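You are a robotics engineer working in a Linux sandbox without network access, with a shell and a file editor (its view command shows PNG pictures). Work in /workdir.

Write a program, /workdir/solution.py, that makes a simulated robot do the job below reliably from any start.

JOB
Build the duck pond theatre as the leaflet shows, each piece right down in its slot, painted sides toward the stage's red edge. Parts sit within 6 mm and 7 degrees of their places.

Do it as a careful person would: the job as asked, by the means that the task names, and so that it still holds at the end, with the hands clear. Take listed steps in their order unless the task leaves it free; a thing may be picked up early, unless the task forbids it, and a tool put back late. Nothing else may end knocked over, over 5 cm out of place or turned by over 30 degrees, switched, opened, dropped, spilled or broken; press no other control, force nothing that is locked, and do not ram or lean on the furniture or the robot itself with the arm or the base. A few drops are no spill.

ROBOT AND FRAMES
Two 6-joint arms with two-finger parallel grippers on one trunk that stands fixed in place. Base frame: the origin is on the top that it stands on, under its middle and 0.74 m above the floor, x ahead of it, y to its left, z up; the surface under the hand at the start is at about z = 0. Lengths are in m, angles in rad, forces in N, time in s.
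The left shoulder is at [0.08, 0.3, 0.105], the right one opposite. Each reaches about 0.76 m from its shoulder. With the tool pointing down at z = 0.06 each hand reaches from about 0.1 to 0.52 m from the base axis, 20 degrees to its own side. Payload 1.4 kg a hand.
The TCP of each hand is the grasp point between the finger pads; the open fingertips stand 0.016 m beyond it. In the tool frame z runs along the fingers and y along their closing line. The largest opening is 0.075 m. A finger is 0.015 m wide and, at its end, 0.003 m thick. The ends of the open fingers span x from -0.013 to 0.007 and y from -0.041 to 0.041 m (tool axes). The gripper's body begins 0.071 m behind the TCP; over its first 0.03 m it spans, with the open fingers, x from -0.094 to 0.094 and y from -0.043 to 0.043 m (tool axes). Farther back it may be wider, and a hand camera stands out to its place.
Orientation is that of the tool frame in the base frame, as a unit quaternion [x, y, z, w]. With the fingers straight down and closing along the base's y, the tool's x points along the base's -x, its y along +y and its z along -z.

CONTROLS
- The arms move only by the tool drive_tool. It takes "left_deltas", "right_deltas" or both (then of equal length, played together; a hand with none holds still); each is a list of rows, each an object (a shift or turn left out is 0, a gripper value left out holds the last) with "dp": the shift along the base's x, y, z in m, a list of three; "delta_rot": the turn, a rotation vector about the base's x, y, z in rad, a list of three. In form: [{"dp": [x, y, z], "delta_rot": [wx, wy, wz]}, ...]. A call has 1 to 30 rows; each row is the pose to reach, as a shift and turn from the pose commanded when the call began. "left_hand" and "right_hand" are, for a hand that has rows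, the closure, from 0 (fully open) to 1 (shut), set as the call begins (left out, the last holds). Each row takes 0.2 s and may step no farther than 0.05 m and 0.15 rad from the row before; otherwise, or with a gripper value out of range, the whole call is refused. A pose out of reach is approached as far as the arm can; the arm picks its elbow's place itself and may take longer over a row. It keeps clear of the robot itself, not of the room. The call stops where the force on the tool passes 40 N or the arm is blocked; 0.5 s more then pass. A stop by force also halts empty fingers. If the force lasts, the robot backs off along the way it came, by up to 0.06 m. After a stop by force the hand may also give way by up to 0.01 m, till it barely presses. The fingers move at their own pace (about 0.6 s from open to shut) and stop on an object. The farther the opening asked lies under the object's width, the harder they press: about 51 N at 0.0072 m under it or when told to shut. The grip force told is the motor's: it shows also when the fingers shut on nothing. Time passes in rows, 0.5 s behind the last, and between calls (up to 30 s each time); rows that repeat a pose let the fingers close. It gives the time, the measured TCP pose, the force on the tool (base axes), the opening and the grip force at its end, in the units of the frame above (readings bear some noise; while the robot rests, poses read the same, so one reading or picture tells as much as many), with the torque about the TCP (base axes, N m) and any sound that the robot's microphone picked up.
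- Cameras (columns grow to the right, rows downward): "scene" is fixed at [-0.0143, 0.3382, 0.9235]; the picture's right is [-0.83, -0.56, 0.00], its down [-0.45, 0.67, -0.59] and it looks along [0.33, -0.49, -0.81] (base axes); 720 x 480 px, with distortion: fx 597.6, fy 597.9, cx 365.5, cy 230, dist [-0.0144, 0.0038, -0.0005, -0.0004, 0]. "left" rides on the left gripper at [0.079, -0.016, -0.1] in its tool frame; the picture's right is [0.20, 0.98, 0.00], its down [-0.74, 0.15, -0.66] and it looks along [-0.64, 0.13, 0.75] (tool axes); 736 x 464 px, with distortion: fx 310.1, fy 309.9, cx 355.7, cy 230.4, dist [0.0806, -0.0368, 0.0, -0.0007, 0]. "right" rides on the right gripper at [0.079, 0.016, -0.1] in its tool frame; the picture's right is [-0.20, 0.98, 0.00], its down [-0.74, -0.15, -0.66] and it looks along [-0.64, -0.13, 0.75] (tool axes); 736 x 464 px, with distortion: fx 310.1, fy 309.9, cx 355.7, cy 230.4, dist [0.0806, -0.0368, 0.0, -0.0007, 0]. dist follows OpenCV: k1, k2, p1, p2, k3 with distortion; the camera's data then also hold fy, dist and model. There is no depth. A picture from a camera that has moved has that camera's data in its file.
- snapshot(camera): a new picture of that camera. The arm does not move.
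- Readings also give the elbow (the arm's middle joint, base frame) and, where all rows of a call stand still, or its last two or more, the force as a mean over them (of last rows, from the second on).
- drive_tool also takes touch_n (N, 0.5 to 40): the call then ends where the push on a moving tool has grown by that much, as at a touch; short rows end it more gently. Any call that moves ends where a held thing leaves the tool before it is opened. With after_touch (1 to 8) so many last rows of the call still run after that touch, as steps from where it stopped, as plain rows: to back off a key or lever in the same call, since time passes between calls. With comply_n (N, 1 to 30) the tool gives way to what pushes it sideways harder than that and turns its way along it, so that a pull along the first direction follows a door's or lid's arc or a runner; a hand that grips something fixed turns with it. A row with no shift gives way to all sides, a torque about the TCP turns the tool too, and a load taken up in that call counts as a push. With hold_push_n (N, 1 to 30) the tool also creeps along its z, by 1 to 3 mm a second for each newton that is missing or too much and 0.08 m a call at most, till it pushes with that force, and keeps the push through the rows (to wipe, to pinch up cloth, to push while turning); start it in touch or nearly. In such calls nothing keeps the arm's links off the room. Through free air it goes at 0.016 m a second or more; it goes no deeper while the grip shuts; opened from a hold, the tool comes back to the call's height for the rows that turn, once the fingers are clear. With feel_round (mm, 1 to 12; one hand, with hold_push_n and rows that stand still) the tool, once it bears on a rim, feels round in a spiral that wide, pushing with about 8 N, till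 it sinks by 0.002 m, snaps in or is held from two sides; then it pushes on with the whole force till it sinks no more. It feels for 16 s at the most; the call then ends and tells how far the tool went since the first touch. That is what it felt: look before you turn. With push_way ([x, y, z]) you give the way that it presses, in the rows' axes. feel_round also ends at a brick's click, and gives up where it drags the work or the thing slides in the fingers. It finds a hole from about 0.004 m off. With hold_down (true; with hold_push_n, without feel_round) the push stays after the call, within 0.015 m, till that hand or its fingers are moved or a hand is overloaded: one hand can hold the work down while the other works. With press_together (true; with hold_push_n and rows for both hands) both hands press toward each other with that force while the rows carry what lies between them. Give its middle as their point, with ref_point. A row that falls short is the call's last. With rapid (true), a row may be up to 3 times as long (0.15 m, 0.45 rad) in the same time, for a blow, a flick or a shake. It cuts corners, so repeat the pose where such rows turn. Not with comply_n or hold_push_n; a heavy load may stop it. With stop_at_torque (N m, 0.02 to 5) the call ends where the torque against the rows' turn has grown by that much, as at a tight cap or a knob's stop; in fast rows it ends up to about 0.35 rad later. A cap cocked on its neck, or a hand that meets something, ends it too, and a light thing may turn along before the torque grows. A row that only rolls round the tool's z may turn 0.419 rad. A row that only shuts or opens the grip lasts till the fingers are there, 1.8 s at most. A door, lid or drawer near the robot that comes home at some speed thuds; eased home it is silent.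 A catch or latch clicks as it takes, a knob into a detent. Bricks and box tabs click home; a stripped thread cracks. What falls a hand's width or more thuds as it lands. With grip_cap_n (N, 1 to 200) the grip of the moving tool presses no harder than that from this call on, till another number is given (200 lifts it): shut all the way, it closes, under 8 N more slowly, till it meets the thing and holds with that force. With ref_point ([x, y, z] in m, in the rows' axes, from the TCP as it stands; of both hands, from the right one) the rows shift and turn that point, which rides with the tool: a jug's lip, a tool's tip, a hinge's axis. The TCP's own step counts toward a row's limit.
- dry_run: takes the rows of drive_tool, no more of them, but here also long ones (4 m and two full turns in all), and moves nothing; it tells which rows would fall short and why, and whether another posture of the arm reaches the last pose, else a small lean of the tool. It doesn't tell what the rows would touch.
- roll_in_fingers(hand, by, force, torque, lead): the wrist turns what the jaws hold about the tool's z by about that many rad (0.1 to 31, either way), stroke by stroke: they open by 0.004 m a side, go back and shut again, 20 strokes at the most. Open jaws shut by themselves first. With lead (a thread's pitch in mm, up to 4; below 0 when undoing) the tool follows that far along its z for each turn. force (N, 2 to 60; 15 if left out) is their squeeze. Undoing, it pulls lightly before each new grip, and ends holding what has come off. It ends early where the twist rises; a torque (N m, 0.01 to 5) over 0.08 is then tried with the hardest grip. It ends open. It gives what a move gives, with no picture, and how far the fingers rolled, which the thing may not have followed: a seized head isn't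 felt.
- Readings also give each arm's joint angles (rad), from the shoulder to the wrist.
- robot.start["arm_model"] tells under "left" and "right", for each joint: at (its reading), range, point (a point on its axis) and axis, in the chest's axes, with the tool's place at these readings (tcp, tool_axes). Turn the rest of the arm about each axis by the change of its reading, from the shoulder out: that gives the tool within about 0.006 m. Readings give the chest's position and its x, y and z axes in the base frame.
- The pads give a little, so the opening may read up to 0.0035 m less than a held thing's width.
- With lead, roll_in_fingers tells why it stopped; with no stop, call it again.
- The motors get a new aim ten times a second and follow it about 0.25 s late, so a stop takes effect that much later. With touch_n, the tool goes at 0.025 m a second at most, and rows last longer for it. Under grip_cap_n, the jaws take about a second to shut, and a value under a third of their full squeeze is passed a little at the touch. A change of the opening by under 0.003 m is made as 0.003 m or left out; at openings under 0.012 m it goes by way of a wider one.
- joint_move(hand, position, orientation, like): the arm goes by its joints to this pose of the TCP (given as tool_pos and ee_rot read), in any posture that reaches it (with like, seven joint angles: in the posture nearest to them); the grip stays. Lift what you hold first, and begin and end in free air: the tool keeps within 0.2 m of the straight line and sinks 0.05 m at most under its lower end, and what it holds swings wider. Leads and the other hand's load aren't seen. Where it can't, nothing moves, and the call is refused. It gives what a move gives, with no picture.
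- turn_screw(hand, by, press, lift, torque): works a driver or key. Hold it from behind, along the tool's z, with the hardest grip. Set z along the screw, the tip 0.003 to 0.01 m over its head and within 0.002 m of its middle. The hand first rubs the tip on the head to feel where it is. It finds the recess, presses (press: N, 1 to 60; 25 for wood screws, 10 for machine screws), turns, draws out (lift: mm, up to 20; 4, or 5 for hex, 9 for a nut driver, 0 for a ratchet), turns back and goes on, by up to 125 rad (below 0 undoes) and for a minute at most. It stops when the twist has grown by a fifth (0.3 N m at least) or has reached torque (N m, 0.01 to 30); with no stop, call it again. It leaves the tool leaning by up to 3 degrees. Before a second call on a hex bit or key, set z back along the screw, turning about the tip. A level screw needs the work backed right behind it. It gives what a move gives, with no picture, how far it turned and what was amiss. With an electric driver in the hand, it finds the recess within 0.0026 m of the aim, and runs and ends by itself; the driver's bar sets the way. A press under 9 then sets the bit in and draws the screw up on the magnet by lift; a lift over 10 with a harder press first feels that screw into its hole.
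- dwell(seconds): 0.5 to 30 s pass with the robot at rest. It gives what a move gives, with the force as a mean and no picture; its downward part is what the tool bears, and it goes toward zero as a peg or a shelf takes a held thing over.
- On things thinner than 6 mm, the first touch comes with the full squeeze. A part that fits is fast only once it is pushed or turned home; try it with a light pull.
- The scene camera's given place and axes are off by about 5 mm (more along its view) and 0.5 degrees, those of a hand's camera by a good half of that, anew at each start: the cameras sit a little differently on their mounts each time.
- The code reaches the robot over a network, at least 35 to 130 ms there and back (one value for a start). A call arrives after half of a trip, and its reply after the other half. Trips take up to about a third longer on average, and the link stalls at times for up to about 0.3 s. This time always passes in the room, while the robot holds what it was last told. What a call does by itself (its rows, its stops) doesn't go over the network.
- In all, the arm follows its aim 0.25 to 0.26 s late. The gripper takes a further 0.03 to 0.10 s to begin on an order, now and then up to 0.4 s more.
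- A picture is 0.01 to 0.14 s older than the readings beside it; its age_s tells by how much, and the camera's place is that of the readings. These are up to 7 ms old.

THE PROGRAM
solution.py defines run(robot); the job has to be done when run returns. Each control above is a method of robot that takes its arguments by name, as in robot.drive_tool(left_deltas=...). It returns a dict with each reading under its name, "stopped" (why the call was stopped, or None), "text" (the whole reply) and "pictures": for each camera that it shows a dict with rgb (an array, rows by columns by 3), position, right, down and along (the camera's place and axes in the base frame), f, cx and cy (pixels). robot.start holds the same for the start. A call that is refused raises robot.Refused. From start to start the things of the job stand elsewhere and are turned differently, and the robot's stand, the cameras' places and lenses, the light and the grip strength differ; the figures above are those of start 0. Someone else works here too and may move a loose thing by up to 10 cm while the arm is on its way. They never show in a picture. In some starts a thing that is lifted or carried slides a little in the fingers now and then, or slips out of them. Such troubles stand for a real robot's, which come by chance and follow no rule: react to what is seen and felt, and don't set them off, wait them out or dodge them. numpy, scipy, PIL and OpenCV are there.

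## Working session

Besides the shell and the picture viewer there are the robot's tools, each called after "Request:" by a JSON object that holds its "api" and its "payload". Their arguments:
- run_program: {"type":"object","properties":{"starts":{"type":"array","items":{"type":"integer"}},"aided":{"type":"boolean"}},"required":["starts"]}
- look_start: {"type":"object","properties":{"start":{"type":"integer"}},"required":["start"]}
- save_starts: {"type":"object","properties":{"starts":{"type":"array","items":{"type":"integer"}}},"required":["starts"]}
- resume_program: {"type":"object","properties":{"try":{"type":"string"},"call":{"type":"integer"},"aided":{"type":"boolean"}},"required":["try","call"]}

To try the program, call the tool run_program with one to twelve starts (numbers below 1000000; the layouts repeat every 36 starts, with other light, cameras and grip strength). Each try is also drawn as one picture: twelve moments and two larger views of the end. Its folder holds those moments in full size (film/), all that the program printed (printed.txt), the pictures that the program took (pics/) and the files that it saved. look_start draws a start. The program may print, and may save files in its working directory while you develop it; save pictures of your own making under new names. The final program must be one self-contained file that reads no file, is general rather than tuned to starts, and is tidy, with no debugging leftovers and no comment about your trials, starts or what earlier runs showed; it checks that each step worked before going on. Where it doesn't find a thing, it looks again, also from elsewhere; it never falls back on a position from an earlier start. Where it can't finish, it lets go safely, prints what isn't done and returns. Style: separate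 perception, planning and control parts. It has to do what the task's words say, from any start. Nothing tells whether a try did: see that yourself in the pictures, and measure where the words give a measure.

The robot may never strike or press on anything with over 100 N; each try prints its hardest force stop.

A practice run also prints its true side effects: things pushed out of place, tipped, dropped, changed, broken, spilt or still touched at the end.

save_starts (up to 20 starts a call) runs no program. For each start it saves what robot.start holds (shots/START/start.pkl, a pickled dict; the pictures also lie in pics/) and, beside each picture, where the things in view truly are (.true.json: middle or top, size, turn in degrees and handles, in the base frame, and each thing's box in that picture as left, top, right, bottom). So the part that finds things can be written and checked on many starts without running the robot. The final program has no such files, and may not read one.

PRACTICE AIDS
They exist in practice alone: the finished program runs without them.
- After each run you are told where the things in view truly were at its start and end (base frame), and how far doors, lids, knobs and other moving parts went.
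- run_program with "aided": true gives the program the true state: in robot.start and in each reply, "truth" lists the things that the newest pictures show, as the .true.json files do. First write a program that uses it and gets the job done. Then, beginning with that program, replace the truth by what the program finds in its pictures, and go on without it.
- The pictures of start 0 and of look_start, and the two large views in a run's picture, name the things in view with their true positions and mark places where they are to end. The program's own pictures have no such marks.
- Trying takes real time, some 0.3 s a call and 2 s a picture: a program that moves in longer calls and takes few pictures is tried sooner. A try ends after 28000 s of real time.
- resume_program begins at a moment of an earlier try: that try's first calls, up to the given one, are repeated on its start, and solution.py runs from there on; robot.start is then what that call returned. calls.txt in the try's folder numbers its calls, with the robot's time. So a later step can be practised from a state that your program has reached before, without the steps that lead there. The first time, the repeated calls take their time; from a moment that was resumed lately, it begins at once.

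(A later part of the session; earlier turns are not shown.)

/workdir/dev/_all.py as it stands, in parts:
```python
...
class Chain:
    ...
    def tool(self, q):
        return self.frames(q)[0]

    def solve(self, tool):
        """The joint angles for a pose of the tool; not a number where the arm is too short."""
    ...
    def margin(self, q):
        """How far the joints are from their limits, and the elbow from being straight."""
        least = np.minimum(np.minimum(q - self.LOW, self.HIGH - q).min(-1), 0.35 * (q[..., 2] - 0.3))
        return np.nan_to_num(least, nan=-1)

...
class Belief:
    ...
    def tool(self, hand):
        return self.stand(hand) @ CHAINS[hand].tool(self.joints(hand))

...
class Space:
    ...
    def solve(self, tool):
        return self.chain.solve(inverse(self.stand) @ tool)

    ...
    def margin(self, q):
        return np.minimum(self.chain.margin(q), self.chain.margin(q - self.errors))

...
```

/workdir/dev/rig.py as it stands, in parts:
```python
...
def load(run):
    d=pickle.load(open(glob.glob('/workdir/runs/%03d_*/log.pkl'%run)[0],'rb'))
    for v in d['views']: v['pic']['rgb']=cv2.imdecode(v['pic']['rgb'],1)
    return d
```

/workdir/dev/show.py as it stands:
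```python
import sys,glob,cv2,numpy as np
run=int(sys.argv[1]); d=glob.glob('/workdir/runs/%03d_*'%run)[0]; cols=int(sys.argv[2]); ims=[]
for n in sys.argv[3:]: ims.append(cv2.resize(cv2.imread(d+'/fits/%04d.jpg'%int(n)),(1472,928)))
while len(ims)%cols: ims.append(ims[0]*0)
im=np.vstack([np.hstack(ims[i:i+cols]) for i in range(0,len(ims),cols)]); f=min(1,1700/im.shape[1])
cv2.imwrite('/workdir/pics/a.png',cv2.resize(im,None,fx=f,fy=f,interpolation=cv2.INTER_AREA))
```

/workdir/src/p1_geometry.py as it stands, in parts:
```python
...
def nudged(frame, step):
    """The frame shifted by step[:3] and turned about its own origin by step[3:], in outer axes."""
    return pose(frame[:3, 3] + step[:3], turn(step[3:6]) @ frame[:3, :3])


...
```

View /workdir/start0/pics/000_scene.png

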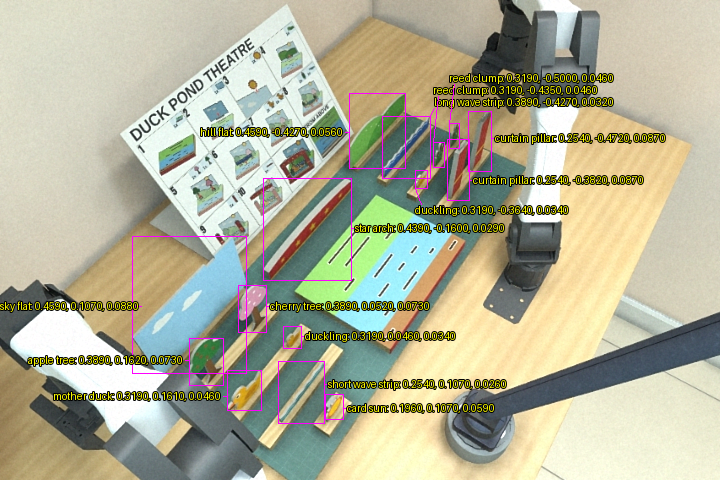

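```bash
cd /workdir; cat runs/010_start0/printed.txt | cut -c1-200 | head -230
```

```text
    look 1 scene 1237/0.94 try 0 [ 1.5 -1.6  2.8 -1.8  1.2 -4.4]
    look 3 left 57/0.98 56/0.77 try 0 [-2.4 -0.5  0.4 -0.4 -2.2  1.8]
    look 7 right 51/0.88 57/0.98 try 0 [-1.2 -2.2  2.5 -1.  -2.5  3.1]
    look 12 left 1383/0.96 try 0 [  3.  -10.7  -1.8  47.2 -29.3  28.7]
    look 14 left 49/0.92 52/0.85 try 0 [ 0.2 -0.   0.2  0.1 -1.   1. ]
    look 17 left 1026/0.93 try 0 [ 1.7 -0.7  2.2  5.3  3.2 -0.5]
    look 20 left 1456/0.98 try 0 [-0.1 -0.7  0.3  4.3  4.2  2.6]
    look 24 right 728/0.90 try 0 [ -1.7   2.   -1.1   8.  -30.7 -35.3]
    look 26 right 69/0.74 53/0.94 try 0 [ 0.2 -0.3  0.2 -1.5 -1.4 -2.4]
    look 29 right 842/0.83 try 0 [-0.5 -2.3  0.8 -1.1  6.2  1.2]
    look 32 right 1158/0.95 try 0 [ 0.   2.5 -0.5 10.5  2.4  3.4]
sky left [[ 0.     -0.6428 -0.766 ]
 [ 0.      0.0071  0.0956]]
    look 36 left 691/0.88 200/0.82 try 0 [  0.1   0.3  -1.4 -11.1   5.9   5.6] [-0.   0.2  0.  -0.9 -2.1 -1. ]
  [38] before [  0.1   0.    3.4  -4.1 -10.    0.3]
  [40] at [ 1.1 -0.2 -0.8 -1.1  4.1  2. ]
    look 41 left 452/0.79 216/0.81 try 0 [ 0.2 -0.5 -0.2 -1.9  3.7  0.2] [ -0.1   0.3   0.1   3.8 -16.2   3.1]
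  [44] at [ 0.2  0.2 -0.7  2.3 -1.4 -1.6]
  [45] shut [-0.2  0.6 -0.1  3.1  0.4  1.9] 0.0034 [-3.2  0.  -0.2]
    look 46 left 470/0.77 202/0.89 try 0 [ 0.1 -0.2 -0.1 -1.8 -0.4 -1.4] [-0.2  0.   0.1  0.6 -1.4  2.4]
  [48] up [  0.9  -0.5   3.1  -5.  -11.6  -1.3] 0.0034 [ 0.  -0.9 -1.5]
    look 49 left 659/0.83 223/0.89 try 0 [-0.2  0.6 -0.4  2.9 -0.6  0.1] [-0.   1.  -0.7  2.5 -0.2  0.8]
  [49] grip [ 0.5  0.1  0.5 -0.4  1.5 -0.3]
    look 54 right 342/0.99 337/0.76 try 0 [ 0.7 -0.2 -0.5 -1.2 -8.  -6.5] [-0.5 -0.9  1.5 -1.  -1.7 -3.7]
    look 55 left 394/0.91 220/0.87 try 0 [-0.1 -0.1  1.2 -0.2 -1.9  1.2] [ 0.2  0.3 -0.1 -0.1 -0.4  1.3]
  [58] hover [-1.1  0.5 -0.7  0.4  5.5 -0.9]
    look 59 left 462/0.91 220/0.90 try 0 [-0.2  0.2 -0.5  1.5  1.2  1.9] [-0.1  0.4 -0.7  1.2  1.9  2. ]
    look 60 right 298/0.96 290/0.68 try 0 [-0.4 -0.2 -0.3 -0.2 -0.6  1.8] [-0.1 -0.2 -0.3  0.4 -0.5 -0.8]
  [64] low [ 0.6 -0.2  3.1 -7.2 -6.8  1.9]
    look 65 left 469/0.91 208/0.85 try 0 [ 0.5  0.2 -0.   0.5 -2.3  0.5] [ 0.8  0.3  0.   0.1 -1.8  1.2]
  [68] low [-0.  -0.1  4.6 -7.4 -4.9  1.4] [-0.8  0.7 -3. ]
  [69] in [-0.4  0.6  9.   7.4  4.9 -1.6] [ 2.9 -2.9  0.5] [  4.5 -24.6  25.6 -25.8 -17.8   8.1]
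  [70] in [-0.5  0.4  3.8  9.2  6.1 -1.2] [ 3.2 -3.2  0.6] [  3.5 -27.7  27.  -25.8 -18.6   9.5]
  [71] in [-0.4 -0.5  0.2  1.2 12.4 -3.9] [ 3.1 -2.7  2.2] [ -0.8 -27.9  25.3 -21.8  -6.6   7.4]
  [72] in [0.5 0.1 0.  1.4 2.4 0.2] [ 2.7 -3.8  4.4] [  6.1 -19.2  25.2 -23.9  10.8   8.1]
    look 73 left 523/0.89 203/0.86 try 0 [-0.2 -0.2 -0.1 -1.4  1.1  0.4] [ 0.1 -0.8  0.3 -4.9 -2.   0.7]
  [73] seen [ 0.6 -0.6  0.3 -3.6  0.4  0.9]
    look 74 right 218/0.84 256/0.57 try 2 [-0.3 -0.1 -0.1  1.4  0.5  1.2] [-0.1  0.1 -0.2  1.6 -0.  -0.5]
    look 76 left 514/0.89 237/0.74 try 0 [-0.1  0.1  0.1 -0.4  1.5 -0.3] [ 0.  -0.   0.1 -0.6 25.6  0.3]
  [76] free [ 0.5 -0.6  0.2 -2.7 26.2  1. ]
    look 78 left 392/0.89 217/0.16 try 2 [ 1.   0.4  0.8 -2.6 -2.9  1. ] [-0.  -0.   0.  -0.  -0.4 -2.1]
  [78] left [ 0.5 -0.6  0.2 -2.7 25.9 -1.1]
    look 79 right 221/0.85 323/0.57 try 2 [-0.2 -0.1  0.3  0.6  0.8  0. ] [-0.3  0.1 -0.7  1.5 -3.8  1.2]
apple tree left [[ 0.     -0.342  -0.9397]
 [ 0.      0.0055  0.0699]]
    look 83 left 1102/0.83 176/0.66 try 0 [ 0.2 -0.2 -0.5 -0.5  3.   1.5] [-0.1  0.   0.   0.5  0.4  1.2]
  [85] before [-0.1 -0.6  0.5 -3.4  2.1 -1.2]
  [87] at [ 0.4  0.6  0.5  0.5  3.8 -1.7]
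    look 88 left 1118/0.81 293/0.71 try 0 [-0.3 -0.1  0.7  0.3 -0.  -0.8] [-0.   0.2  0.1 -0.2  0.3 -0.5]
  [91] at [ 0.3  0.4 -0.  -0.4 -0.2  1.8]
  [92] shut [ 0.2 -0.1  0.4  0.  -0.  -0. ] 0.0036 [-0.4  0.6  1. ]
    look 93 left 1182/0.82 201/0.77 try 0 [-0.3 -0.1 -1.  -0.3  1.3 -0.3] [-0.2 -0.2  0.1  1.6 -6.6 -1. ]
  [94] up [-0.3 -0.2 -0.1  0.3  2.   0.8] 0.0036 [-0.2  0.2 -1.6]
    look 95 left 1168/0.85 234/0.70 try 0 [-0.  -0.2 -0.2 -0.2  0.4  0.1] [ 0.3 -0.   0.1  3.3 -5.2 -0.8]
  [95] grip [ 0.5  0.3 -0.8 -4.6  4.8  2.3]
    look 100 right 972/0.83 303/0.72 try 0 [-0.6 -1.2 -0.7 -2.2  2.1  2.6] [ 0.9 -0.4  1.7 -3.9 -4.7  4.5]
    look 101 left 593/0.94 236/0.70 try 0 [ 0.3  0.3  0.8 -0.7 -2.5 -0.1] [ 0.4  0.2 -0.1 -1.1  1.  -0.8]
  [104] hover [ 0.1 -0.6 -0.9 -2.5 -1.7 -2.2]
    look 105 left 614/0.80 224/0.68 try 0 [-0.4 -0.1 -0.6  1.5  1.9 -0.4] [-0.8  0.2 -0.6  0.2  3.1 -2.1]
    look 106 right 974/0.83 290/0.76 try 0 [ 0.1 -0.1  0.2 -0.9 -1.2  0. ] [-0.1 -0.2 -0.1  0.1 -1.5  0.8]
  [109] low [-0.1  0.  -0.1  1.3 -1.3  1.1]
    look 110 left 605/0.90 235/0.62 try 0 [ 0.2 -0.1 -0.4  1.8 -1.7 -0.6] [ 0.2  0.2 -0.4 -0.   0.1 -2. ]
  [113] low [ 0.8  0.4  0.4  3.7  5.2 -0. ] [ 2.3 -3.1  0.5]
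  [114] in [ 0.  -0.3 12.5 -4.9 -2.3 -2.1] [-1.8  3.  -0.1] [ -5.   22.1 -21.1  15.5 -10.9  -7.4]
  [115] in [-0.1  0.7  7.   4.9  0.7  0.5] [0.  0.9 1.3] [  4.2  18.3  17.6 -15.3   5.5   7.3]
  [116] in [-1.1  0.1  3.8  2.   3.6 -2.3] [ 3.  -3.4  1.9] [  5.3 -26.4  26.  -16.9  -9.9   9. ]
  [117] in [ 0.3  0.7 -0.2  0.8  0.9  0.7] [ 2.5 -4.2  1.4] [ -3.6 -26.6  14.2 -12.2   8.3  10.4]
    look 118 left 549/0.90 212/0.61 try 0 [ 0.1 -0.1 -0.  -0.9 -0.5 -0.1] [  0.2  -1.8   0.5 -25.6  -2.1  -2.8]
  [118] seen [  0.6  -1.1   0.3 -24.7  -1.2  -2. ]
    look 119 right 968/0.83 236/0.77 try 0 [-0.2 -0.1 -0.2  0.5 -0.3  0.5] [-0.3  0.7 -0.3 13.9 -0.5 -2. ]
    look 121 left 543/0.93 277/0.64 try 0 [-0.1 -0.1  0.1 -0.3  0.7 -0.2] [  0.   -0.6   0.2 -13.5  -6.    3.9]
  [121] free [  0.4  -1.1   0.2 -24.9  -6.8  -0.3]
    look 123 left 714/0.91 167/0.61 try 0 [ 0.4  0.1 -0.   1.1 -0.6  0.4] [ 0.  -0.   0.   1.4  1.7 -0.5]
  [123] left [  0.4  -1.1   0.2 -23.8  -5.7  -0.6]
    look 124 right 972/0.81 404/0.81 try 0 [-0.1  0.   0.   0.5 -0.2 -0.7] [-0.2  0.7 -0.2 14.4 -0.3 -0.2]
mother duck left [[ 0.     -0.1736 -0.9848]
 [ 0.      0.0073  0.0254]]
    look 128 left 1146/0.83 134/0.77 try 0 [-0.4 -0.3 -0.1 -0.9  3.3  2.6] [-0.2  0.6 -0.1 -1.3  5.1  2.3]
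  [130] before [ 0.9  0.1  1.8 -2.4 -5.8 -1.3]
  [132] at [ 1.1 -0.  -0.  -1.4 -5.  -3.5]
    look 133 left 1110/0.74 212/0.53 try 2 [ 0.   0.5  0.2  1.7 -0.2 -2.2] [ 0.  -0.   0.1  1.4 -0.1 -0.1]
  [136] at [ 0.3 -0.5  1.6 -0.7 -0.9 -0.2]
  [137] shut [ 0.4 -0.  -0.1 -0.1 -2.8  0.2] 0.0034 [-0.1  0.9  1.9]
    look 138 left 1154/0.75 127/0.68 try 0 [-0.2 -0.3 -0.1 -1.6  1.2  0.1] [-0.2  0.2  0.   0.8 -4.2  2.7]
  [139] up [ 0.7 -0.6  0.2 -2.8 -0.5 -1.7] 0.0034 [-0.2  0.3 -0.8]
    look 140 left 1212/0.75 149/0.71 try 0 [ 0.  -0.1 -0.5 -0.7  2.4 -0. ] [-0.2 -0.1 -0.2  1.  -1.9  2.9]
  [140] grip [-0.1  0.1 -1.9 -4.   2.5 -1.8]
    look 146 right 506/0.92 158/0.61 try 0 [  1.6  -0.9  -0.7  -4.2 -14.1   3.1] [  0.8   0.8  -1.  -11.9  -0.6   2. ]
    look 147 left 574/0.85 153/0.75 try 0 [-0.  -0.1  0.8 -1.2  0.3 -1.3] [-0.1 -0.   0.  -3.6  1.4 -1.2]
  [150] hover [ 0.4 -0.  -2.8  6.4  2.2 -1.9]
    look 151 left 552/0.82 169/0.60 try 0 [0.7 0.1 0.4 0.4 0.4 0.2] [ 0.7  0.2  0.1 -1.8  1.2 -0.2]
    look 152 right 468/0.92 149/0.58 try 2 [-0.1  0.  -0.   0.3  0.7  0.3] [ 0.  -0.1 -0.   0.4  0.4  0.3]
  [156] low [ 0.2  0.1  0.5 -1.1 -0.5  2.2]
    look 157 left 540/0.80 159/0.65 try 0 [-0.   0.  -0.8  3.1  4.  -0.8] [-0.5  0.3 -0.8  1.9  2.8 -0.8]
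  [160] low [-0.8 -0.7 -0.1 -0.3 -1.5 -1. ] [ 1.  -1.5  0.2]
  [161] in [ 0.9 -0.2 13.8 -1.4 -3.5  0.6] [ 1.5 -3.8  1.1] [  5.5 -28.1  16.1 -14.2   9.    6.6]
  [162] in [-0.2 -1.1  9.4 -5.6 -2.4 -2. ] [ 3.5 -4.6  0.8] [  4.4 -24.7   6.8  -5.4  -8.3   7.1]
  [163] in [-0.3 -1.   6.  -6.8  2.5 -1.8] [-0.5 -0.5  0. ] [ -2.5  23.   10.7 -10.4  -3.    8.6]
  [164] in [-0.1 -1.   1.5 -2.7  0.2 -1. ] [0.5 0.  0.6] [  4.5  21.3  16.  -13.2   8.9   9.1]
    look 165 left 546/0.71 147/0.61 try 0 [ 0.4  0.3  0.8 -0.7 -0.7 -0.6] [ 0.4  0.5  0.9 -3.6  1.3 -0.2]
  [165] seen [ 0.3 -0.6  2.4 -6.2  1.4 -1.2]
    look 166 right 459/0.91 107/0.67 try 0 [ 0.1  0.  -0.   0.4 -0.5 -1.4] [ 0.1 -0.4 -0.3  0.4  1.   1. ]
    look 168 left 530/0.72 215/0.59 try 2 [-0.1  0.   0.3 -1.4  1.4  0.2] [-0.3  0.3 -0.9 -7.1 -1.  -6. ]
  [168] free [  0.1  -0.6   1.3 -13.1   1.3  -6.2]
    look 170 left 589/0.84 224/0.67 try 0 [ 0.3  0.   0.3 -1.7  1.3  0.7] [-0.1 -0.1 -0.3  5.   5.3  1.1]
  [170] left [-0.  -0.7  0.9 -8.2  6.1 -5. ]
    look 171 right 482/0.90 164/0.73 try 0 [-0.1  0.2  0.1  0.8 -0.3  2.1] [ 0.1 -0.7 -0.9  0.7  1.4 -0.6]
second duckling right [[ 0.      0.     -1.    ]
 [ 0.      0.0048  0.0208]]
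    look 177 right 794/0.72 92/0.41 try 2 [-1.3  2.1  1.4  7.5  6.7  3.8] [ 0.   0.5 -0.  -0.9  1.  -1.1]
  [178] before [-0.3  0.7 -0.6  3.8  5.4 -1.8]
  [180] at [-0.1  0.7  0.6  1.3 -2.8  2.1]
    look 181 right 729/0.76 110/0.49 try 2 [-1.6  2.8  1.5 11.6  9.4  1.7] [ 0.1  0.4 -0.1 -1.  -0.1 -2.4]
  [184] at [-0.3  0.5 -0.1  2.8  0.1  0.5]
  [185] shut [-0.4  0.3  0.2  1.4  1.5  0.1] 0.0034 [-1.7 -0.1 -0.2]
    look 186 right 734/0.80 78/0.69 try 0 [ 0.1  0.2  0.2 -0.3 -1.6  0.5] [ 0.1 -0.3  0.1 -0.1  1.7 -1.1]
  [188] up [-0.1 -0.5 -0.9 -2.1 -5.9 -2.7] 0.0034 [-0.5 -0.6 -1.9]
    look 189 right 761/0.77 87/0.62 try 0 [ 0.3 -0.6 -0.4  0.3  1.5 -2.6] [-0.  -0.5 -0.2 -0.4 -0.9 -2.4]
  [189] grip [-0.1  0.1  0.3 -2.   1.  -0.1]
    look 195 left 1083/0.37 82/0.70 try 2 [-0.9  0.9  0.1  0.2  3.3 -3.6] [-0.3 -2.8 -0.1  8.4  1.2  0.8]
    look 196 right 891/0.33 88/0.55 try 2 [-1.  -0.3 -0.1 -2.   2.8  2.3] [ -1.   -0.    1.8 -19.6   3.3   1.8]
  [199] hover [-0.2 -0.3  0.4 -2.3 -1.9 -2.2]
    look 200 right 904/0.31 91/0.51 try 2 [-1.3 -0.   0.4  0.8  2.8  4. ] [ -1.1   0.3   1.9 -15.6   2.5   4.2]
    look 201 left 1026/0.36 81/0.65 try 2 [-0.5  0.7  0.1  0.3  3.4 -0.9] [-0.3 -2.6 -0.3 13.2  1.4  0.2]
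  [204] low [-0.3  0.1 -0.  -1.  -0.3  4.2]
    look 205 right 908/0.30 88/0.52 try 2 [-1.4 -0.2 -0.1 -1.5  2.7  4.2] [ -1.2   0.3   1.7 -10.6   3.    4.1]
  [208] low [ 1.1 -0.1  0.6  0.6 -4.7 -3.6] [-1.3 -0.8 -0.2]
  [209] in [ 1.  -0.1 12.4  1.2 -5.5 -0.4] [0.2 1.2 0.9] [ -2.2  11.3  11.7 -10.7  -8.   10.8]
  [210] in [ 0.6  0.1  7.8  2.5 -4.1 -0.4] [-0.6 -1.3  1.2] [  6.2  14.6  12.3 -10.2  -6.3  12.5]
  [211] in [-0.2 -0.6  2.8 -1.9  3.1 -0.7] [ 0.3 -0.9  0.8] [  8.1   5.1  13.5 -12.5   7.6  14. ]
  [212] in [ 0.   0.  -0.9 -0.4 -1.4 -3.3] [ 0.7 -1.1  1.2] [  2.8   9.3  12.8 -12.5  -8.3   9.6]
    look 213 right 894/0.22 79/0.58 try 2 [-0.7 -0.3 -0.4 -1.7  3.1  0.9] [ -0.7   0.8   2.3 -10.9   3.8  -0.6]
  [213] seen [ -0.7   0.8   1.4 -11.2   2.5  -3.7]
    look 214 left 975/0.33 54/0.67 try 2 [-0.4  0.6  0.1  1.   4.9 -1. ] [-0.3 -3.4 -0.1 -2.9  2.9 -0.5]
    look 216 right 857/0.26 93/0.37 try 2 [-0.9 -0.5 -0.3 -0.4  3.3  1.6] [-0.9  1.  -3.8 -4.9  3.3  1.2]
  [216] free [-0.9  1.  -4.7 -4.6  1.3 -1.8]
    look 218 right 874/0.33 85/0.36 try 2 [-0.7 -0.1 -0.5 -0.2  1.6  3.7] [-0.7  2.2 -0.6  9.9  2.4  4.9]
  [218] left [ -0.5  -4.8   2.  -26.9  -8.9   0.7]
    look 219 left 1080/0.36 88/0.53 try 2 [-0.5  0.9 -0.1  1.2  2.5 -1. ] [-0.5 -3.1 -6.9  8.5  7.1  5.1]
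right reed right [[ 0.      0.     -1.    ]
 [ 0.      0.0031  0.0219]]
    look 224 right 631/0.84 109/0.66 try 0 [-0.1  0.2  0.2 -0.9  1.3  1.8] [-0.  -0.2  0.   0.1  5.   0.6]
  [225] before [ 0.2  0.1  0.3  1.   1.  -0.1]
  [227] at [0.3 0.4 1.2 0.9 1.4 1.1]
    look 228 right 631/0.83 162/0.57 try 2 [-0.3  0.2 -0.3  1.2  2.6 -2.3] [ 0.  -0.   0.  -0.8 -2.  -1.2]
  [231] at [-1.  -0.8  0.   0.5 -1.4 -4.7]
  [232] shut [-0.5  0.4 -0.4  1.4  1.5  0.7] 0.0031 [ 0.  -0.7  3.7]
    look 233 right 658/0.83 146/0.66 try 0 [-0.2 -0.2  0.5 -0.7 -1.4 -1.1] [ 0.1  0.  -0.1 -2.3  5.9  0. ]
  [235] up [-0.7  0.5 -0.5  2.9  3.2  3.2] 0.0031 [-0.2 -0.2 -1. ]
    look 236 right 655/0.84 138/0.67 try 0 [ 0.4  0.3 -0.3  2.4  1.8 -0.5] [ 0.   0.6 -0.4 -0.9  4.  -0. ]
  [236] grip [-0.9 -0.1  0.1  2.3 -5.  -0.4]
    look 242 left 1060/0.35 65/0.74 try 2 [-0.3  1.  -0.3  0.9  1.  -2.4] [ 0.1 -2.2 -0.3  6.8 -0.9  1.1]
    look 243 right 877/0.44 153/0.59 try 2 [-0.5 -0.2  0.8  4.2  2.4  0.8] [-0.7  0.3  0.8 -3.7  2.   1.7]
  [246] hover [ 0.3 -0.5 -0.1 -2.7 -0.9  0.4]
    look 247 right 855/0.39 155/0.57 try 2 [-0.4 -0.   0.6  2.2  0.1 -0.2] [-0.3  0.3  0.9 -6.  -0.   0.5]
    look 248 left 967/0.30 65/0.68 try 2 [-0.1  0.7 -0.2  1.4  2.4 -2. ] [ 0.3 -2.1 -0.4  2.5 -1.8  0.9]
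  [252] low [-0.3  0.3  0.1 -1.6  6.4  2.1]
    look 253 right 850/0.39 155/0.58 try 2 [-0.5  0.2  0.2  2.6  2.8  2.6] [-0.6  0.5  0.3 -4.1  2.5  3.2]
  [256] low [ 0.6  0.2  0.1  0.1 -0.8 -1.1] [ 1.2 -1.2  0.6]
  [257] in [ 0.7  0.7 11.2  1.3 -0.7 -3.4] [ 0.3 -1.   0.2] [  5.7   6.3  12.6 -11.8  -5.6   6.2]
  [258] in [-0.3 -1.3  6.3 -2.9  3.8 -1.1] [-0.7  0.3  0.7] [  1.    3.2  12.  -12.2   4.6  -1. ]
  [259] in [-0.6 -0.7  2.6 -0.   0.8 -0.4] [ 0.2 -1.2  0.7] [ 10.8  10.    9.2 -12.1  -6.8  12.1]
  [260] in [ 1.   1.  -0.5  1.4 -3.7  2.2] [ 0.5 -0.3  0.7] [ 6.8  9.6 11.1 -9.9 -6.  10.4]
    look 261 right 806/0.36 149/0.61 try 2 [-0.9 -0.3  0.4  2.1  1.6  1.6] [-0.9 -0.1  0.6 -6.5  1.2  3.9]
  [261] seen [ 0.1  0.9  0.  -2.5 -2.7  5.3]
    look 262 left 884/0.29 32/0.91 try 2 [-0.3  0.3 -0.1  1.2  2.6 -2.4] [-0.2 -2.9 -1.1  9.5 -0.4  1.2]
    look 264 right 768/0.35 136/0.27 try 2 [-0.9 -0.1  0.2  1.2  1.7  1.2] [ -0.6   5.    0.4 -17.7   0.6   0.5]
  [264] free [ 0.   4.8  3.5 17.8 -0.5  0.9]
    look 266 right 806/0.46 107/0.09 try 2 [-0.2 -0.   0.2  2.6  1.7  0.7] [-0.6  1.   0.3  0.8  2.8  1.7]
  [266] left [ 0.3  1.9 -0.3 -0.4 -0.3  4.1]
    look 267 left 1085/0.37 131/0.07 try 2 [-0.6  1.3 -0.3  1.   1.  -2.6] [ 0.6  3.8  5.7  3.6 -0.  -1.7]
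left pillar right [[ 0.      0.     -1.    ]
 [ 0.     -0.0031  0.082 ]]
    look 274 right 823/0.59 271/0.82 try 2 [ 0.8  0.9 -0.3  3.2 -3.8  3.2] [ 0.1 -0.2  0.2  1.7 -1.6 -0.2]
  [276] before [-0.2  0.9  0.1  2.7  1.4  1.6]
  [278] at [-0.2 -0.8 -0.1  1.5 -2.7 -6.2]
    look 279 right 776/0.77 300/0.70 try 0 [-0.7 -0.3  0.1 -1.6  0.8 -1.8] [-0.  -0.   0.1  0.4  0.7 -0.5]
  [280] at [-0.1 -0.1  0.1  0.1 -0.5 -4.4]
  [281] shut [ 0.2 -0.   0.2  0.   0.  -0.2] 0.0091 [-1.3 -0.1 -0.6]
    look 282 right 813/0.75 227/0.76 try 0 [-0.   0.3 -0.3 -0.1  2.6  1.6] [ 0.2 -0.1  0.3  0.7 -3.7 -0.5]
  [284] up [ 0.1  0.1 -0.4 -4.1 -7.3  2.9] 0.0091 [-2.  -0.2 -1.5]
    look 285 right 826/0.74 233/0.74 try 0 [ 0.5 -0.1 -0.1  0.8 -2.4  0.4] [ 1.4  0.   0.2  1.6 -8.9 -3.9]
  [285] grip [ 0.5 -0.5 -0.6  6.6 -1.4  3.6]
    look 291 left 842/0.46 196/0.71 try 2 [-0.1  1.1 -0.2 -1.1 -0.3 -4.5] [0.1 0.3 1.8 0.3 0.8 4.3]
    look 292 right 722/0.48 226/0.58 try 2 [-0.8 -0.3  1.   7.6 -3.8 -1.9] [-0.2  0.2  0.1  1.4 -2.  -1. ]
  [293] hover [-0.1 -0.2 -0.6 -6.5  3.9 -0.4]
    look 294 right 762/0.46 227/0.57 try 2 [-0.5 -0.2  0.2  0.6 -0.7 -0.6] [-0.4  0.2  0.2  2.9  0.1 -0.5]
    look 295 left 824/0.48 174/0.66 try 2 [ 0.1  0.3 -0.1 -0.2  0.5 -0.4] [-0.1 -0.3 -0.2 -2.5  0.1  1. ]
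  [299] low [ 0.4 -0.1 -1.5 -6.5  3.6  1.3]
    look 300 right 760/0.45 230/0.57 try 2 [ 0.  -0.   0.2  0.8 -2.3 -0. ] [ 0.3  0.2  0.2  1.6 -1.1 -0.4]
  [303] low [ 0.2  0.1 -1.6 -6.4  3.6  2. ] [ 0.5 -0.4  0.2]
  [304] in [ 0.6  0.9 11.2  7.8 -4.9 -2.1] [0.2 1.  0. ] [-4.4 12.8  3.5  0.7 -5.8 -8.8]
  [305] in [ 0.6  0.7  8.8  7.6 -2.   2.3] [0.1 0.7 1.1] [-2.6 12.3  9.2 -6.9 -4.3 -4.9]
  [306] in [ 0.4 -0.4  4.4  3.4 -3.6 -0.8] [ 0.7 -1.   1.2] [ 3.9 12.5  7.8 -7.6  6.5  6.5]
  [307] in [ 0.6  1.5  0.9  9.  -3.5 -0.8] [0.2 0.8 1.2] [ 4.2 12.   9.6 -6.  -4.3  6. ]
    look 308 right 773/0.44 230/0.57 try 2 [ 0.1 -0.2  0.2  0.  -3.4 -1. ] [ 0.7  0.9  0.6 12.4 -2.2 -2.7]
  [308] seen [ 1.3  2.4  1.5 21.4 -5.7 -3.5]
    look 309 left 810/0.48 151/0.56 try 2 [ 0.3  0.1  0.1 -0.4 -0.2  3.5] [ 0.2 -0.3  0.6 -1.5 -0.4  5.3]
    look 311 right 737/0.41 300/0.47 try 2 [ 0.1 -0.2  0.1  0.3 -2.4 -1. ] [ 0.2  0.3  0.1 -2.8  1.9 -5. ]
  [311] free [ 0.9  1.2 -2.2  3.2 -2.  -1.6]
    look 313 right 748/0.59 186/0.71 try 2 [ 0.2 -0.6  0.9  1.1 -3.5  0.4] [  0.3  -0.2  -7.9 -11.    2.8  -2.5]
  [313] left [ 1.   0.9 -6.4 -3.4 -1.1  1.9]
    look 314 left 815/0.50 187/0.72 try 2 [ 0.1  0.3 -0.1  0.   0.3  0. ] [-0.1  0.2 -0.2 -0.   0.6  0.7]
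calls 314 real 587 in calls 541 cpu 49
```

View /workdir/runs/010_start0/film.png

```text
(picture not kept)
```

```bash
cd /workdir; sed -n 165,198p runs/010_start0/calls.txt | cut -c1-160; python dev/show.py 10 2 171 177 186 195; ls runs/010_start0/film; cat > /tmp/a.py <<'E'
import sys; sys.path.insert(0,'/workdir/dev')
from rig import *
d=load(10)
for i in range(170,196):
    n,kw,r=d['log'][i]
    if n!='snapshot': print(i+1,n,[ (k,len(v)) if k.endswith('deltas') else (k,v) for k,v in kw.items()],r['time_s'],r['left_tool_pos'],r['left_force'],r['right_tool_pos'],r['right_force'],[l for l in r['text'].split('\n') if ':' not in l[:24]])
E
python /tmp/a.py
```

```text
165 272.5 s snapshot
166 272.8 s snapshot
167 274.5 s drive_tool
168 274.5 s snapshot
169 277.7 s drive_tool
170 277.8 s snapshot
171 278.0 s snapshot
172 285.2 s drive_tool
173 290.9 s drive_tool
174 298.1 s drive_tool
175 300.4 s drive_tool
176 301.8 s drive_tool
177 301.9 s snapshot
178 303.6 s drive_tool
179 306.0 s drive_tool
180 307.4 s drive_tool
181 307.4 s snapshot
182 309.2 s drive_tool
183 310.5 s drive_tool
184 311.9 s drive_tool
185 313.9 s drive_tool
186 313.9 s snapshot
187 316.9 s drive_tool
188 318.2 s drive_tool
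189 318.3 s snapshot
190 323.5 s drive_tool
191 324.7 s drive_tool
192 332.4 s drive_tool
193 334.1 s drive_tool
194 335.5 s drive_tool
195 335.6 s snapshot
196 336.1 s snapshot
197 339.2 s drive_tool
198 340.6 s drive_tool
00_0s.png
01_18s.png
02_47s.png
03_77s.png
04_101s.png
05_126s.png
06_170s.png
07_216s.png
08_274s.png
09_342s.png
10_428s.png
11_533s.png
172 drive_tool [('left_deltas', 30)] 285.2 [0.381, -0.0288, 0.1508] [2.4, -6.0, -2.2] [0.1449, -0.1017, 0.1952] [0.6, 0.5, -0.5] ["left joints allow a turn about the tool's z of: [1.745, -2.443]"]
173 drive_tool [('left_deltas', 26)] 290.9 [0.2779, 0.4921, 0.3464] [0.9, 1.1, 1.6] [0.1449, -0.1018, 0.195] [0.1, 0.3, -0.2] ["left joints allow a turn about the tool's z of: [2.094, -2.094]"]
174 drive_tool [('right_deltas', 30)] 298.1 [0.2778, 0.4922, 0.3459] [0.5, 1.2, 1.7] [0.3553, -0.37, 0.1744] [-1.5, 0.2, -2.5] ["right joints allow a turn about the tool's z of: [0.698, -3.491]"]
175 drive_tool [('right_deltas', 9)] 300.4 [0.2779, 0.4922, 0.3459] [-0.2, 0.3, 2.2] [0.3208, -0.3598, 0.096] [-0.9, 0.6, 0.3] ["right joints allow a turn about the tool's z of: [0.873, -3.491]"]
176 drive_tool [('right_deltas', 4)] 301.8 [0.2779, 0.4922, 0.3458] [-0.2, 0.7, 1.9] [0.3145, -0.3567, 0.0898] [-0.2, 1.2, 0.7] ["right joints allow a turn about the tool's z of: [0.873, -3.491]"]
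178 drive_tool [('right_deltas', 4)] 303.6 [0.2781, 0.492, 0.3457] [0.4, 0.0, 2.2] [0.3167, -0.3568, 0.0842] [-0.4, 0.0, 0.6] ["right joints allow a turn about the tool's z of: [0.873, -3.491]"]
179 drive_tool [('right_deltas', 9)] 306.0 [0.2781, 0.492, 0.3455] [0.0, 0.6, 1.5] [0.3164, -0.3551, 0.0454] [0.7, -0.3, 0.9] ["right joints allow a turn about the tool's z of: [0.873, -3.491]"]
180 drive_tool [('right_deltas', 4)] 307.4 [0.278, 0.492, 0.3455] [-0.1, 0.1, 1.0] [0.3159, -0.357, 0.0448] [1.9, -0.6, -0.3] ["right joints allow a turn about the tool's z of: [0.873, -3.491]"]
182 drive_tool [('right_deltas', 4)] 309.2 [0.278, 0.492, 0.3454] [-0.6, 0.4, 2.3] [0.3173, -0.3595, 0.0442] [1.1, -0.4, 0.7] ["right joints allow a turn about the tool's z of: [0.873, -3.491]"]
183 drive_tool [('right_deltas', 4)] 310.5 [0.278, 0.4919, 0.3453] [2.1, 0.3, 0.6] [0.3191, -0.3601, 0.0452] [0.7, -0.3, -1.5] ["right joints allow a turn about the tool's z of: [0.873, -3.491]"]
184 drive_tool [('right_deltas', 4)] 311.9 [0.278, 0.4919, 0.3453] [-0.2, -0.2, 2.1] [0.3184, -0.3603, 0.0449] [-1.4, 1.9, -1.3] ["right joints allow a turn about the tool's z of: [0.873, -3.491]"]
185 drive_tool [('right_deltas', 6), ('right_hand', 1.0)] 313.9 [0.278, 0.4919, 0.3452] [-0.1, 0.2, 1.7] [0.318, -0.3601, 0.0451] [-1.7, -0.1, -0.2] ["right joints allow a turn about the tool's z of: [0.873, -3.491]"]
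187 drive_tool [('right_deltas', 11)] 316.9 [0.278, 0.4919, 0.3451] [0.5, 0.4, 1.6] [0.318, -0.3601, 0.0619] [-0.3, 0.9, -1.5] ["right joints allow a turn about the tool's z of: [0.873, -3.491]"]
188 drive_tool [('right_deltas', 4)] 318.2 [0.278, 0.4919, 0.345] [0.2, 0.5, 2.3] [0.3184, -0.3588, 0.0651] [-0.5, -0.6, -1.9] ["right joints allow a turn about the tool's z of: [0.873, -3.491]"]
190 drive_tool [('right_deltas', 21)] 323.5 [0.278, 0.4919, 0.3448] [0.9, 0.2, 1.1] [0.2477, -0.2137, 0.0956] [1.1, -0.5, 1.2] ["right joints allow a turn about the tool's z of: [0.175, -4.189]"]
191 drive_tool [('right_deltas', 3)] 324.7 [0.278, 0.4919, 0.3448] [0.7, 0.2, 1.6] [0.2474, -0.2137, 0.0951] [0.7, -0.4, 1.3] ["right joints allow a turn about the tool's z of: [0.175, -4.189]"]
192 drive_tool [('left_deltas', 30)] 332.4 [0.188, -0.0961, 0.1339] [-0.6, 1.8, 1.6] [0.2471, -0.2137, 0.0947] [0.3, -0.7, 0.8] ["left joints allow a turn about the tool's z of: [3.665, -0.349]"]
193 drive_tool [('left_deltas', 6)] 334.1 [0.1896, -0.0974, 0.1078] [-0.6, 0.0, 2.2] [0.247, -0.2137, 0.0946] [0.7, -0.4, 0.6] ["left joints allow a turn about the tool's z of: [3.665, -0.349]"]
194 drive_tool [('left_deltas', 4)] 335.5 [0.1896, -0.0973, 0.1078] [0.3, -0.7, 0.9] [0.2469, -0.2136, 0.0945] [-0.5, -0.1, 0.7] ["left joints allow a turn about the tool's z of: [3.665, -0.349]"]
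```

View /workdir/pics/a.png

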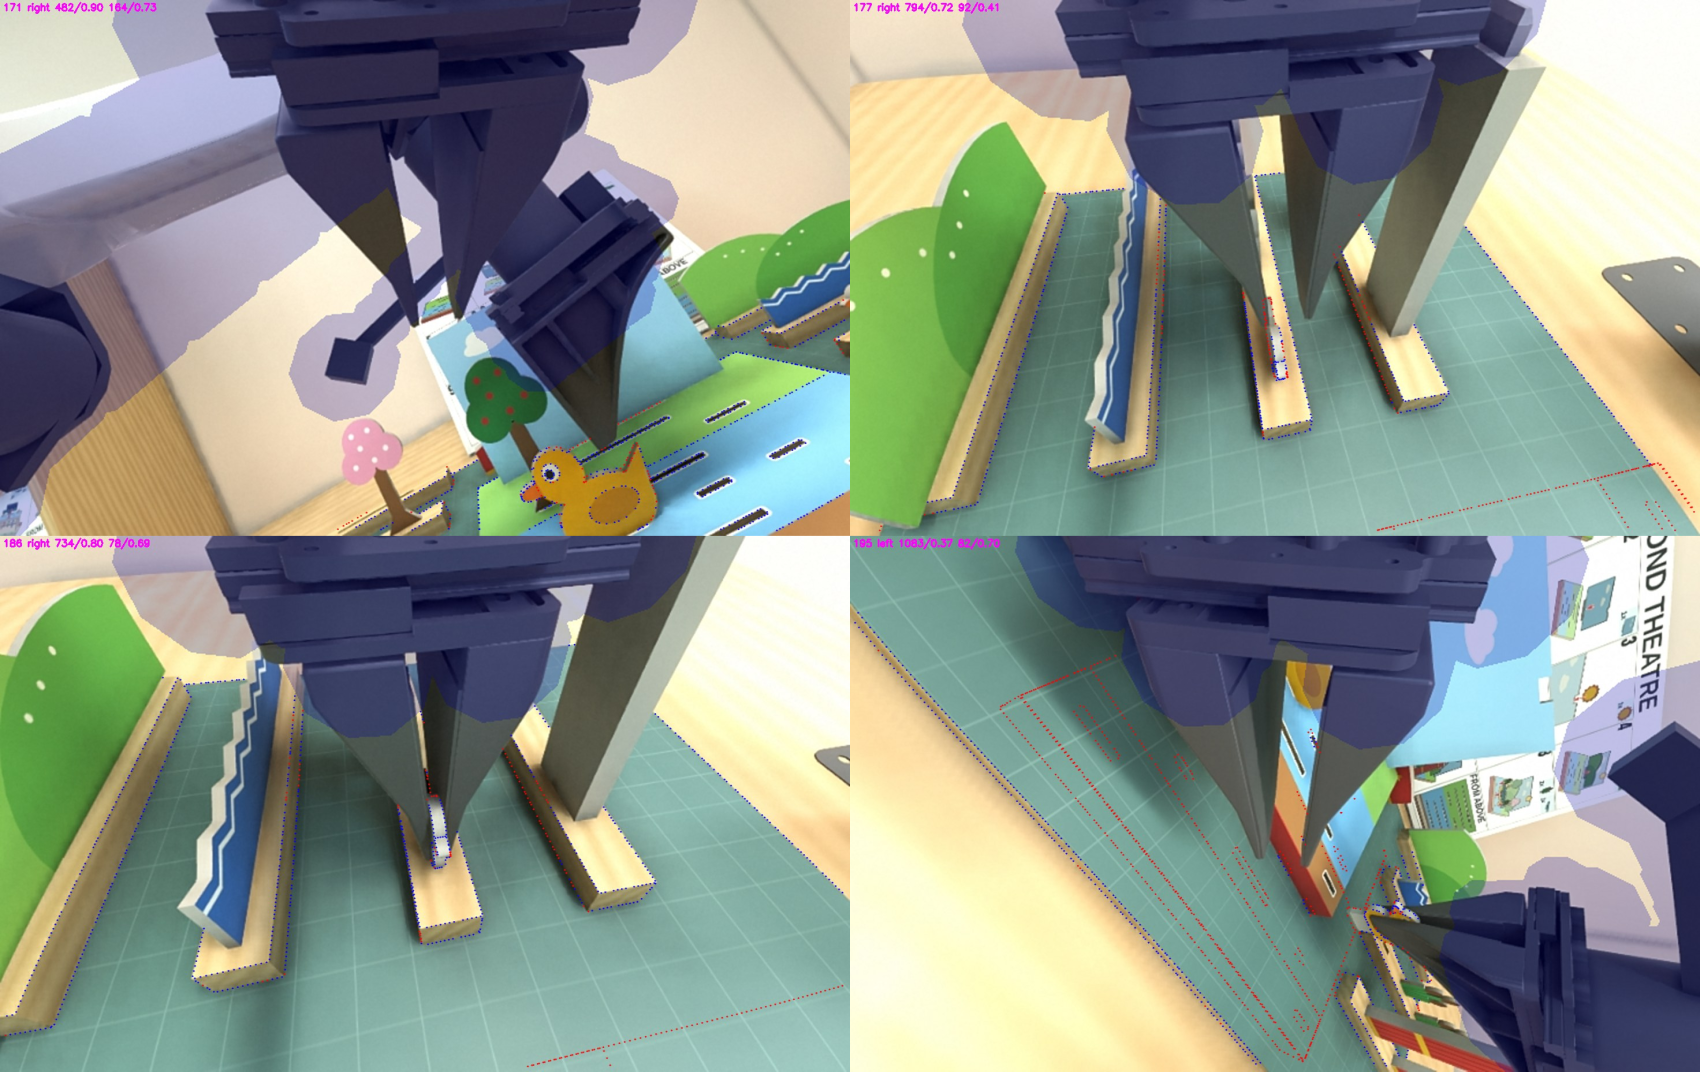

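```bash
cd /workdir; cat > /tmp/a.py <<'E'
import sys; sys.path.insert(0,'/workdir/dev')
from rig import *
d=load(10)
v=[x for x in d['views'] if x['n']==171][0]
print(v['readings']['left'],CHAINS['left'].margin(v['readings']['left']))
n,kw,r=d['log'][171]
c=CHAINS['left']; T=c.tool(v['commands']['left'])
for row in kw['left_deltas'][::3]:
    t=nudged(T,np.r_[row['dp'],row['delta_rot']]); print(t[:3,3],c.solve(t))
E
python /tmp/a.py
```

```text
[ 1.1652  0.9329  0.5543  1.468   1.437  -0.4144] 0.06801641493044763
[ 0.2509 -0.136   0.1007] [ 1.1488  0.9237  0.5607  1.4654  1.4382 -0.4124]
[ 0.2679 -0.1268  0.1087] [ 1.1081  0.8961  0.5799  1.4569  1.4401 -0.4041]
[ 0.2844 -0.1168  0.1165] [ 1.0673  0.8684  0.5991  1.4484  1.4421 -0.3958]
[ 0.3005 -0.106   0.1243] [ 1.0264  0.8406  0.6185  1.4398  1.444  -0.3874]
[ 0.316  -0.0944  0.1321] [ 0.9854  0.8128  0.6378  1.4312  1.4459 -0.379 ]
[ 0.3309 -0.082   0.1398] [ 0.9442  0.7848  0.6573  1.4226  1.4479 -0.3705]
[ 0.3451 -0.0688  0.1475] [ 0.9028  0.7567  0.6768  1.4139  1.4499 -0.3621]
[ 0.3588 -0.055   0.1551] [ 0.8613  0.7285  0.6964  1.4052  1.4518 -0.3535]
[ 0.3717 -0.0404  0.1626] [ 0.8195  0.7001  0.7162  1.3965  1.4538 -0.345 ]
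[ 0.3838 -0.0252  0.1701] [ 0.7775  0.6716  0.736   1.3877  1.4558 -0.3364]
```

```bash
cd /workdir; ls runs/010_start0/pics | wc -l; ls runs/010_start0/pics | head -12; ls -la --time-style=full-iso runs/010_start0/fits | awk '{print $7,$9}' | sed -n 15,50p; python dev/show.py 10 2 54 100 146 195
```

```text
196
000_left.json
000_left.png
000_right.json
000_right.png
000_scene.json
000_scene.png
001_scene.json
001_scene.png
003_left.json
003_left.png
008_right.json
008_right.png
16:59:54.296058300 0036.jpg
17:00:00.824058539 0041.jpg
17:00:09.824058868 0046.jpg
17:00:17.024059131 0049.jpg
17:00:31.760059670 0054.jpg
17:00:32.904059712 0055.jpg
17:00:40.264059981 0059.jpg
17:00:41.340060020 0060.jpg
17:00:50.704060362 0065.jpg
17:01:05.676060909 0073.jpg
17:01:07.188060965 0074.jpg
17:01:10.228061076 0076.jpg
17:01:14.492061232 0078.jpg
17:01:15.661040932 0079.jpg
17:01:22.328061518 0083.jpg
17:01:27.056061691 0088.jpg
17:01:34.020061945 0093.jpg
17:01:40.112062168 0095.jpg
17:02:01.592062953 0100.jpg
17:02:02.756528645 0101.jpg
17:02:09.100063227 0105.jpg
17:02:10.184063267 0106.jpg
17:02:15.680139224 0110.jpg
17:02:33.788789975 0118.jpg
17:02:35.108064178 0119.jpg
17:02:37.869627172 0121.jpg
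17:02:42.265074800 0123.jpg
17:02:43.420274211 0124.jpg
17:02:50.932064756 0128.jpg
17:02:56.132064946 0133.jpg
17:03:02.428356828 0138.jpg
17:03:06.713334683 0140.jpg
17:03:32.308066269 0146.jpg
17:03:33.652066318 0147.jpg
17:03:40.200066557 0151.jpg
17:03:41.512376478 0152.jpg
```

View /workdir/pics/a.png

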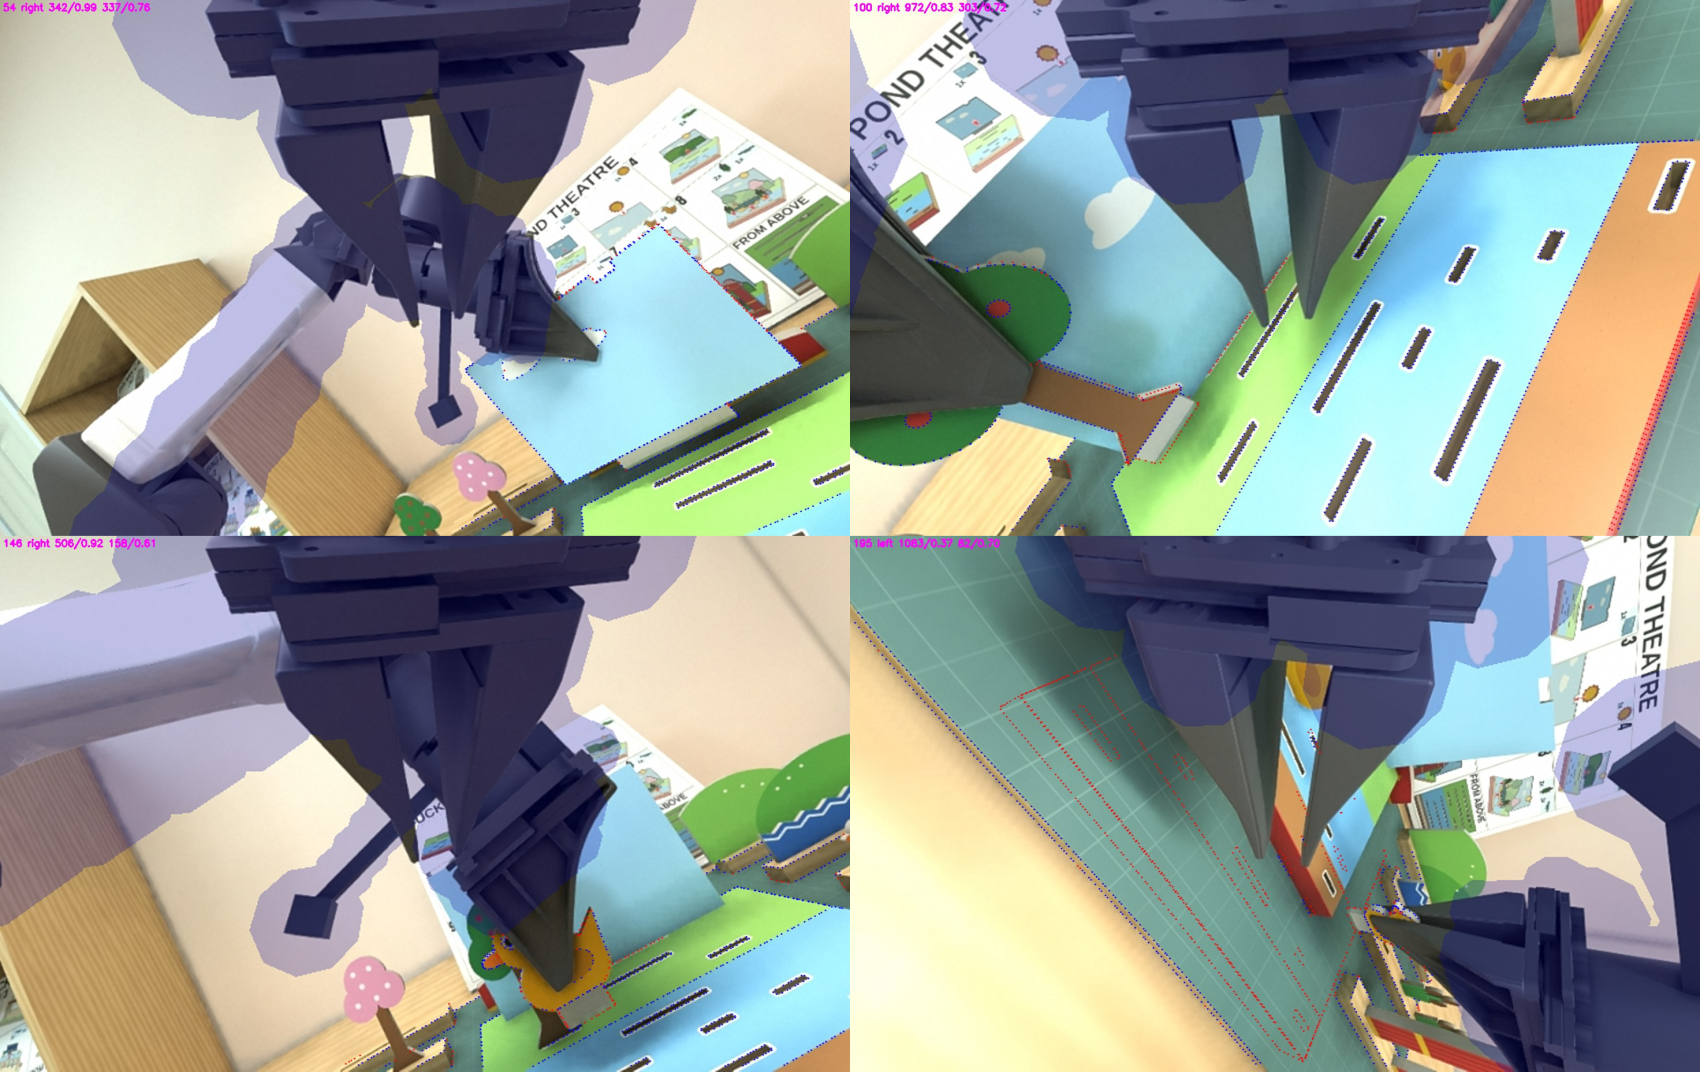

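```bash
cd /workdir; cat > /tmp/a.py <<'E'
import sys; sys.path.insert(0,'/workdir/dev')
from rig import *
d=load(10)
print(d['log'][40][2]['text'])
print(d['log'][39][2]['text'])
rows=sum(len(v) for n,kw,r in d['log'] for k,v in kw.items() if k.endswith('deltas')); print('rows',rows, 'drive calls',sum(n=='drive_tool' for n,_,_ in d['log']))
E
python /tmp/a.py; cat start0/pics/000_scene.true.json 2>/dev/null | head -30; python -c "
import json;d=json.load(open('/workdir/shots/0/pics/000_scene.true.json'));print(d.keys());print(d['things'][0]);print([t['name'] for t in d['things']])"
```

```text
taken
time_s: 72.7
left_tool_pos: [0.4594, 0.1126, 0.1237]
left_ee_rot: [0.667, 0.648, -0.255, 0.265]
left_force: [-2.7, 0.0, -1.2]
left_mean force: [-3.82, 0.13, -1.02]
left_moment: [0.02, 0.02, 0.05]
left_finger_gap: 0.0139
left_gripper_force: 0.1
left_joint angles: [0.26, 0.478, 0.0, 1.304, 1.119, 0.85, -1.248]
left_elbow: [0.1969, 0.2641, 0.3391]
right_tool_pos: [0.2695, -0.4971, 0.3378]
right_ee_rot: [0.298, 0.841, -0.173, 0.416]
right_force: [-0.7, 0.5, -1.5]
right_mean force: [-0.58, 0.93, -1.8]
right_moment: [0.01, 0.03, 0.05]
right_finger_gap: 0.0134
right_gripper_force: 0.1
right_joint angles: [-0.756, -0.356, 0.0, 1.463, 1.1, 1.552, -0.066]
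right_elbow: [0.0082, -0.251, 0.3529]
left joints allow a turn about the tool's z of: [0.698, -3.491]
chest position: [0.0001, -0.0001, 0.1048]
chest axes: [[1.0, 0.0, 0.0], [0.0, 1.0, 0.0], [0.0, 0.0, 1.0]]
rows 1759 drive calls 217
dict_keys(['time_s', 'things'])
{'name': 'sky flat', 'centre': [0.459, 0.107, 0.088], 'size': [0.21, 0.004, 0.153], 'yaw': -90.0, 'tilt': 0, 'foot_top_z': [0.011, 0.164], 'box': [132, 236, 246, 373]}
['sky flat', 'hill flat', 'apple tree', 'cherry tree', 'long wave strip', 'mother duck', 'duckling', 'duckling', 'short wave strip', 'reed clump', 'reed clump', 'card sun', 'curtain pillar', 'curtain pillar', 'star arch']
```

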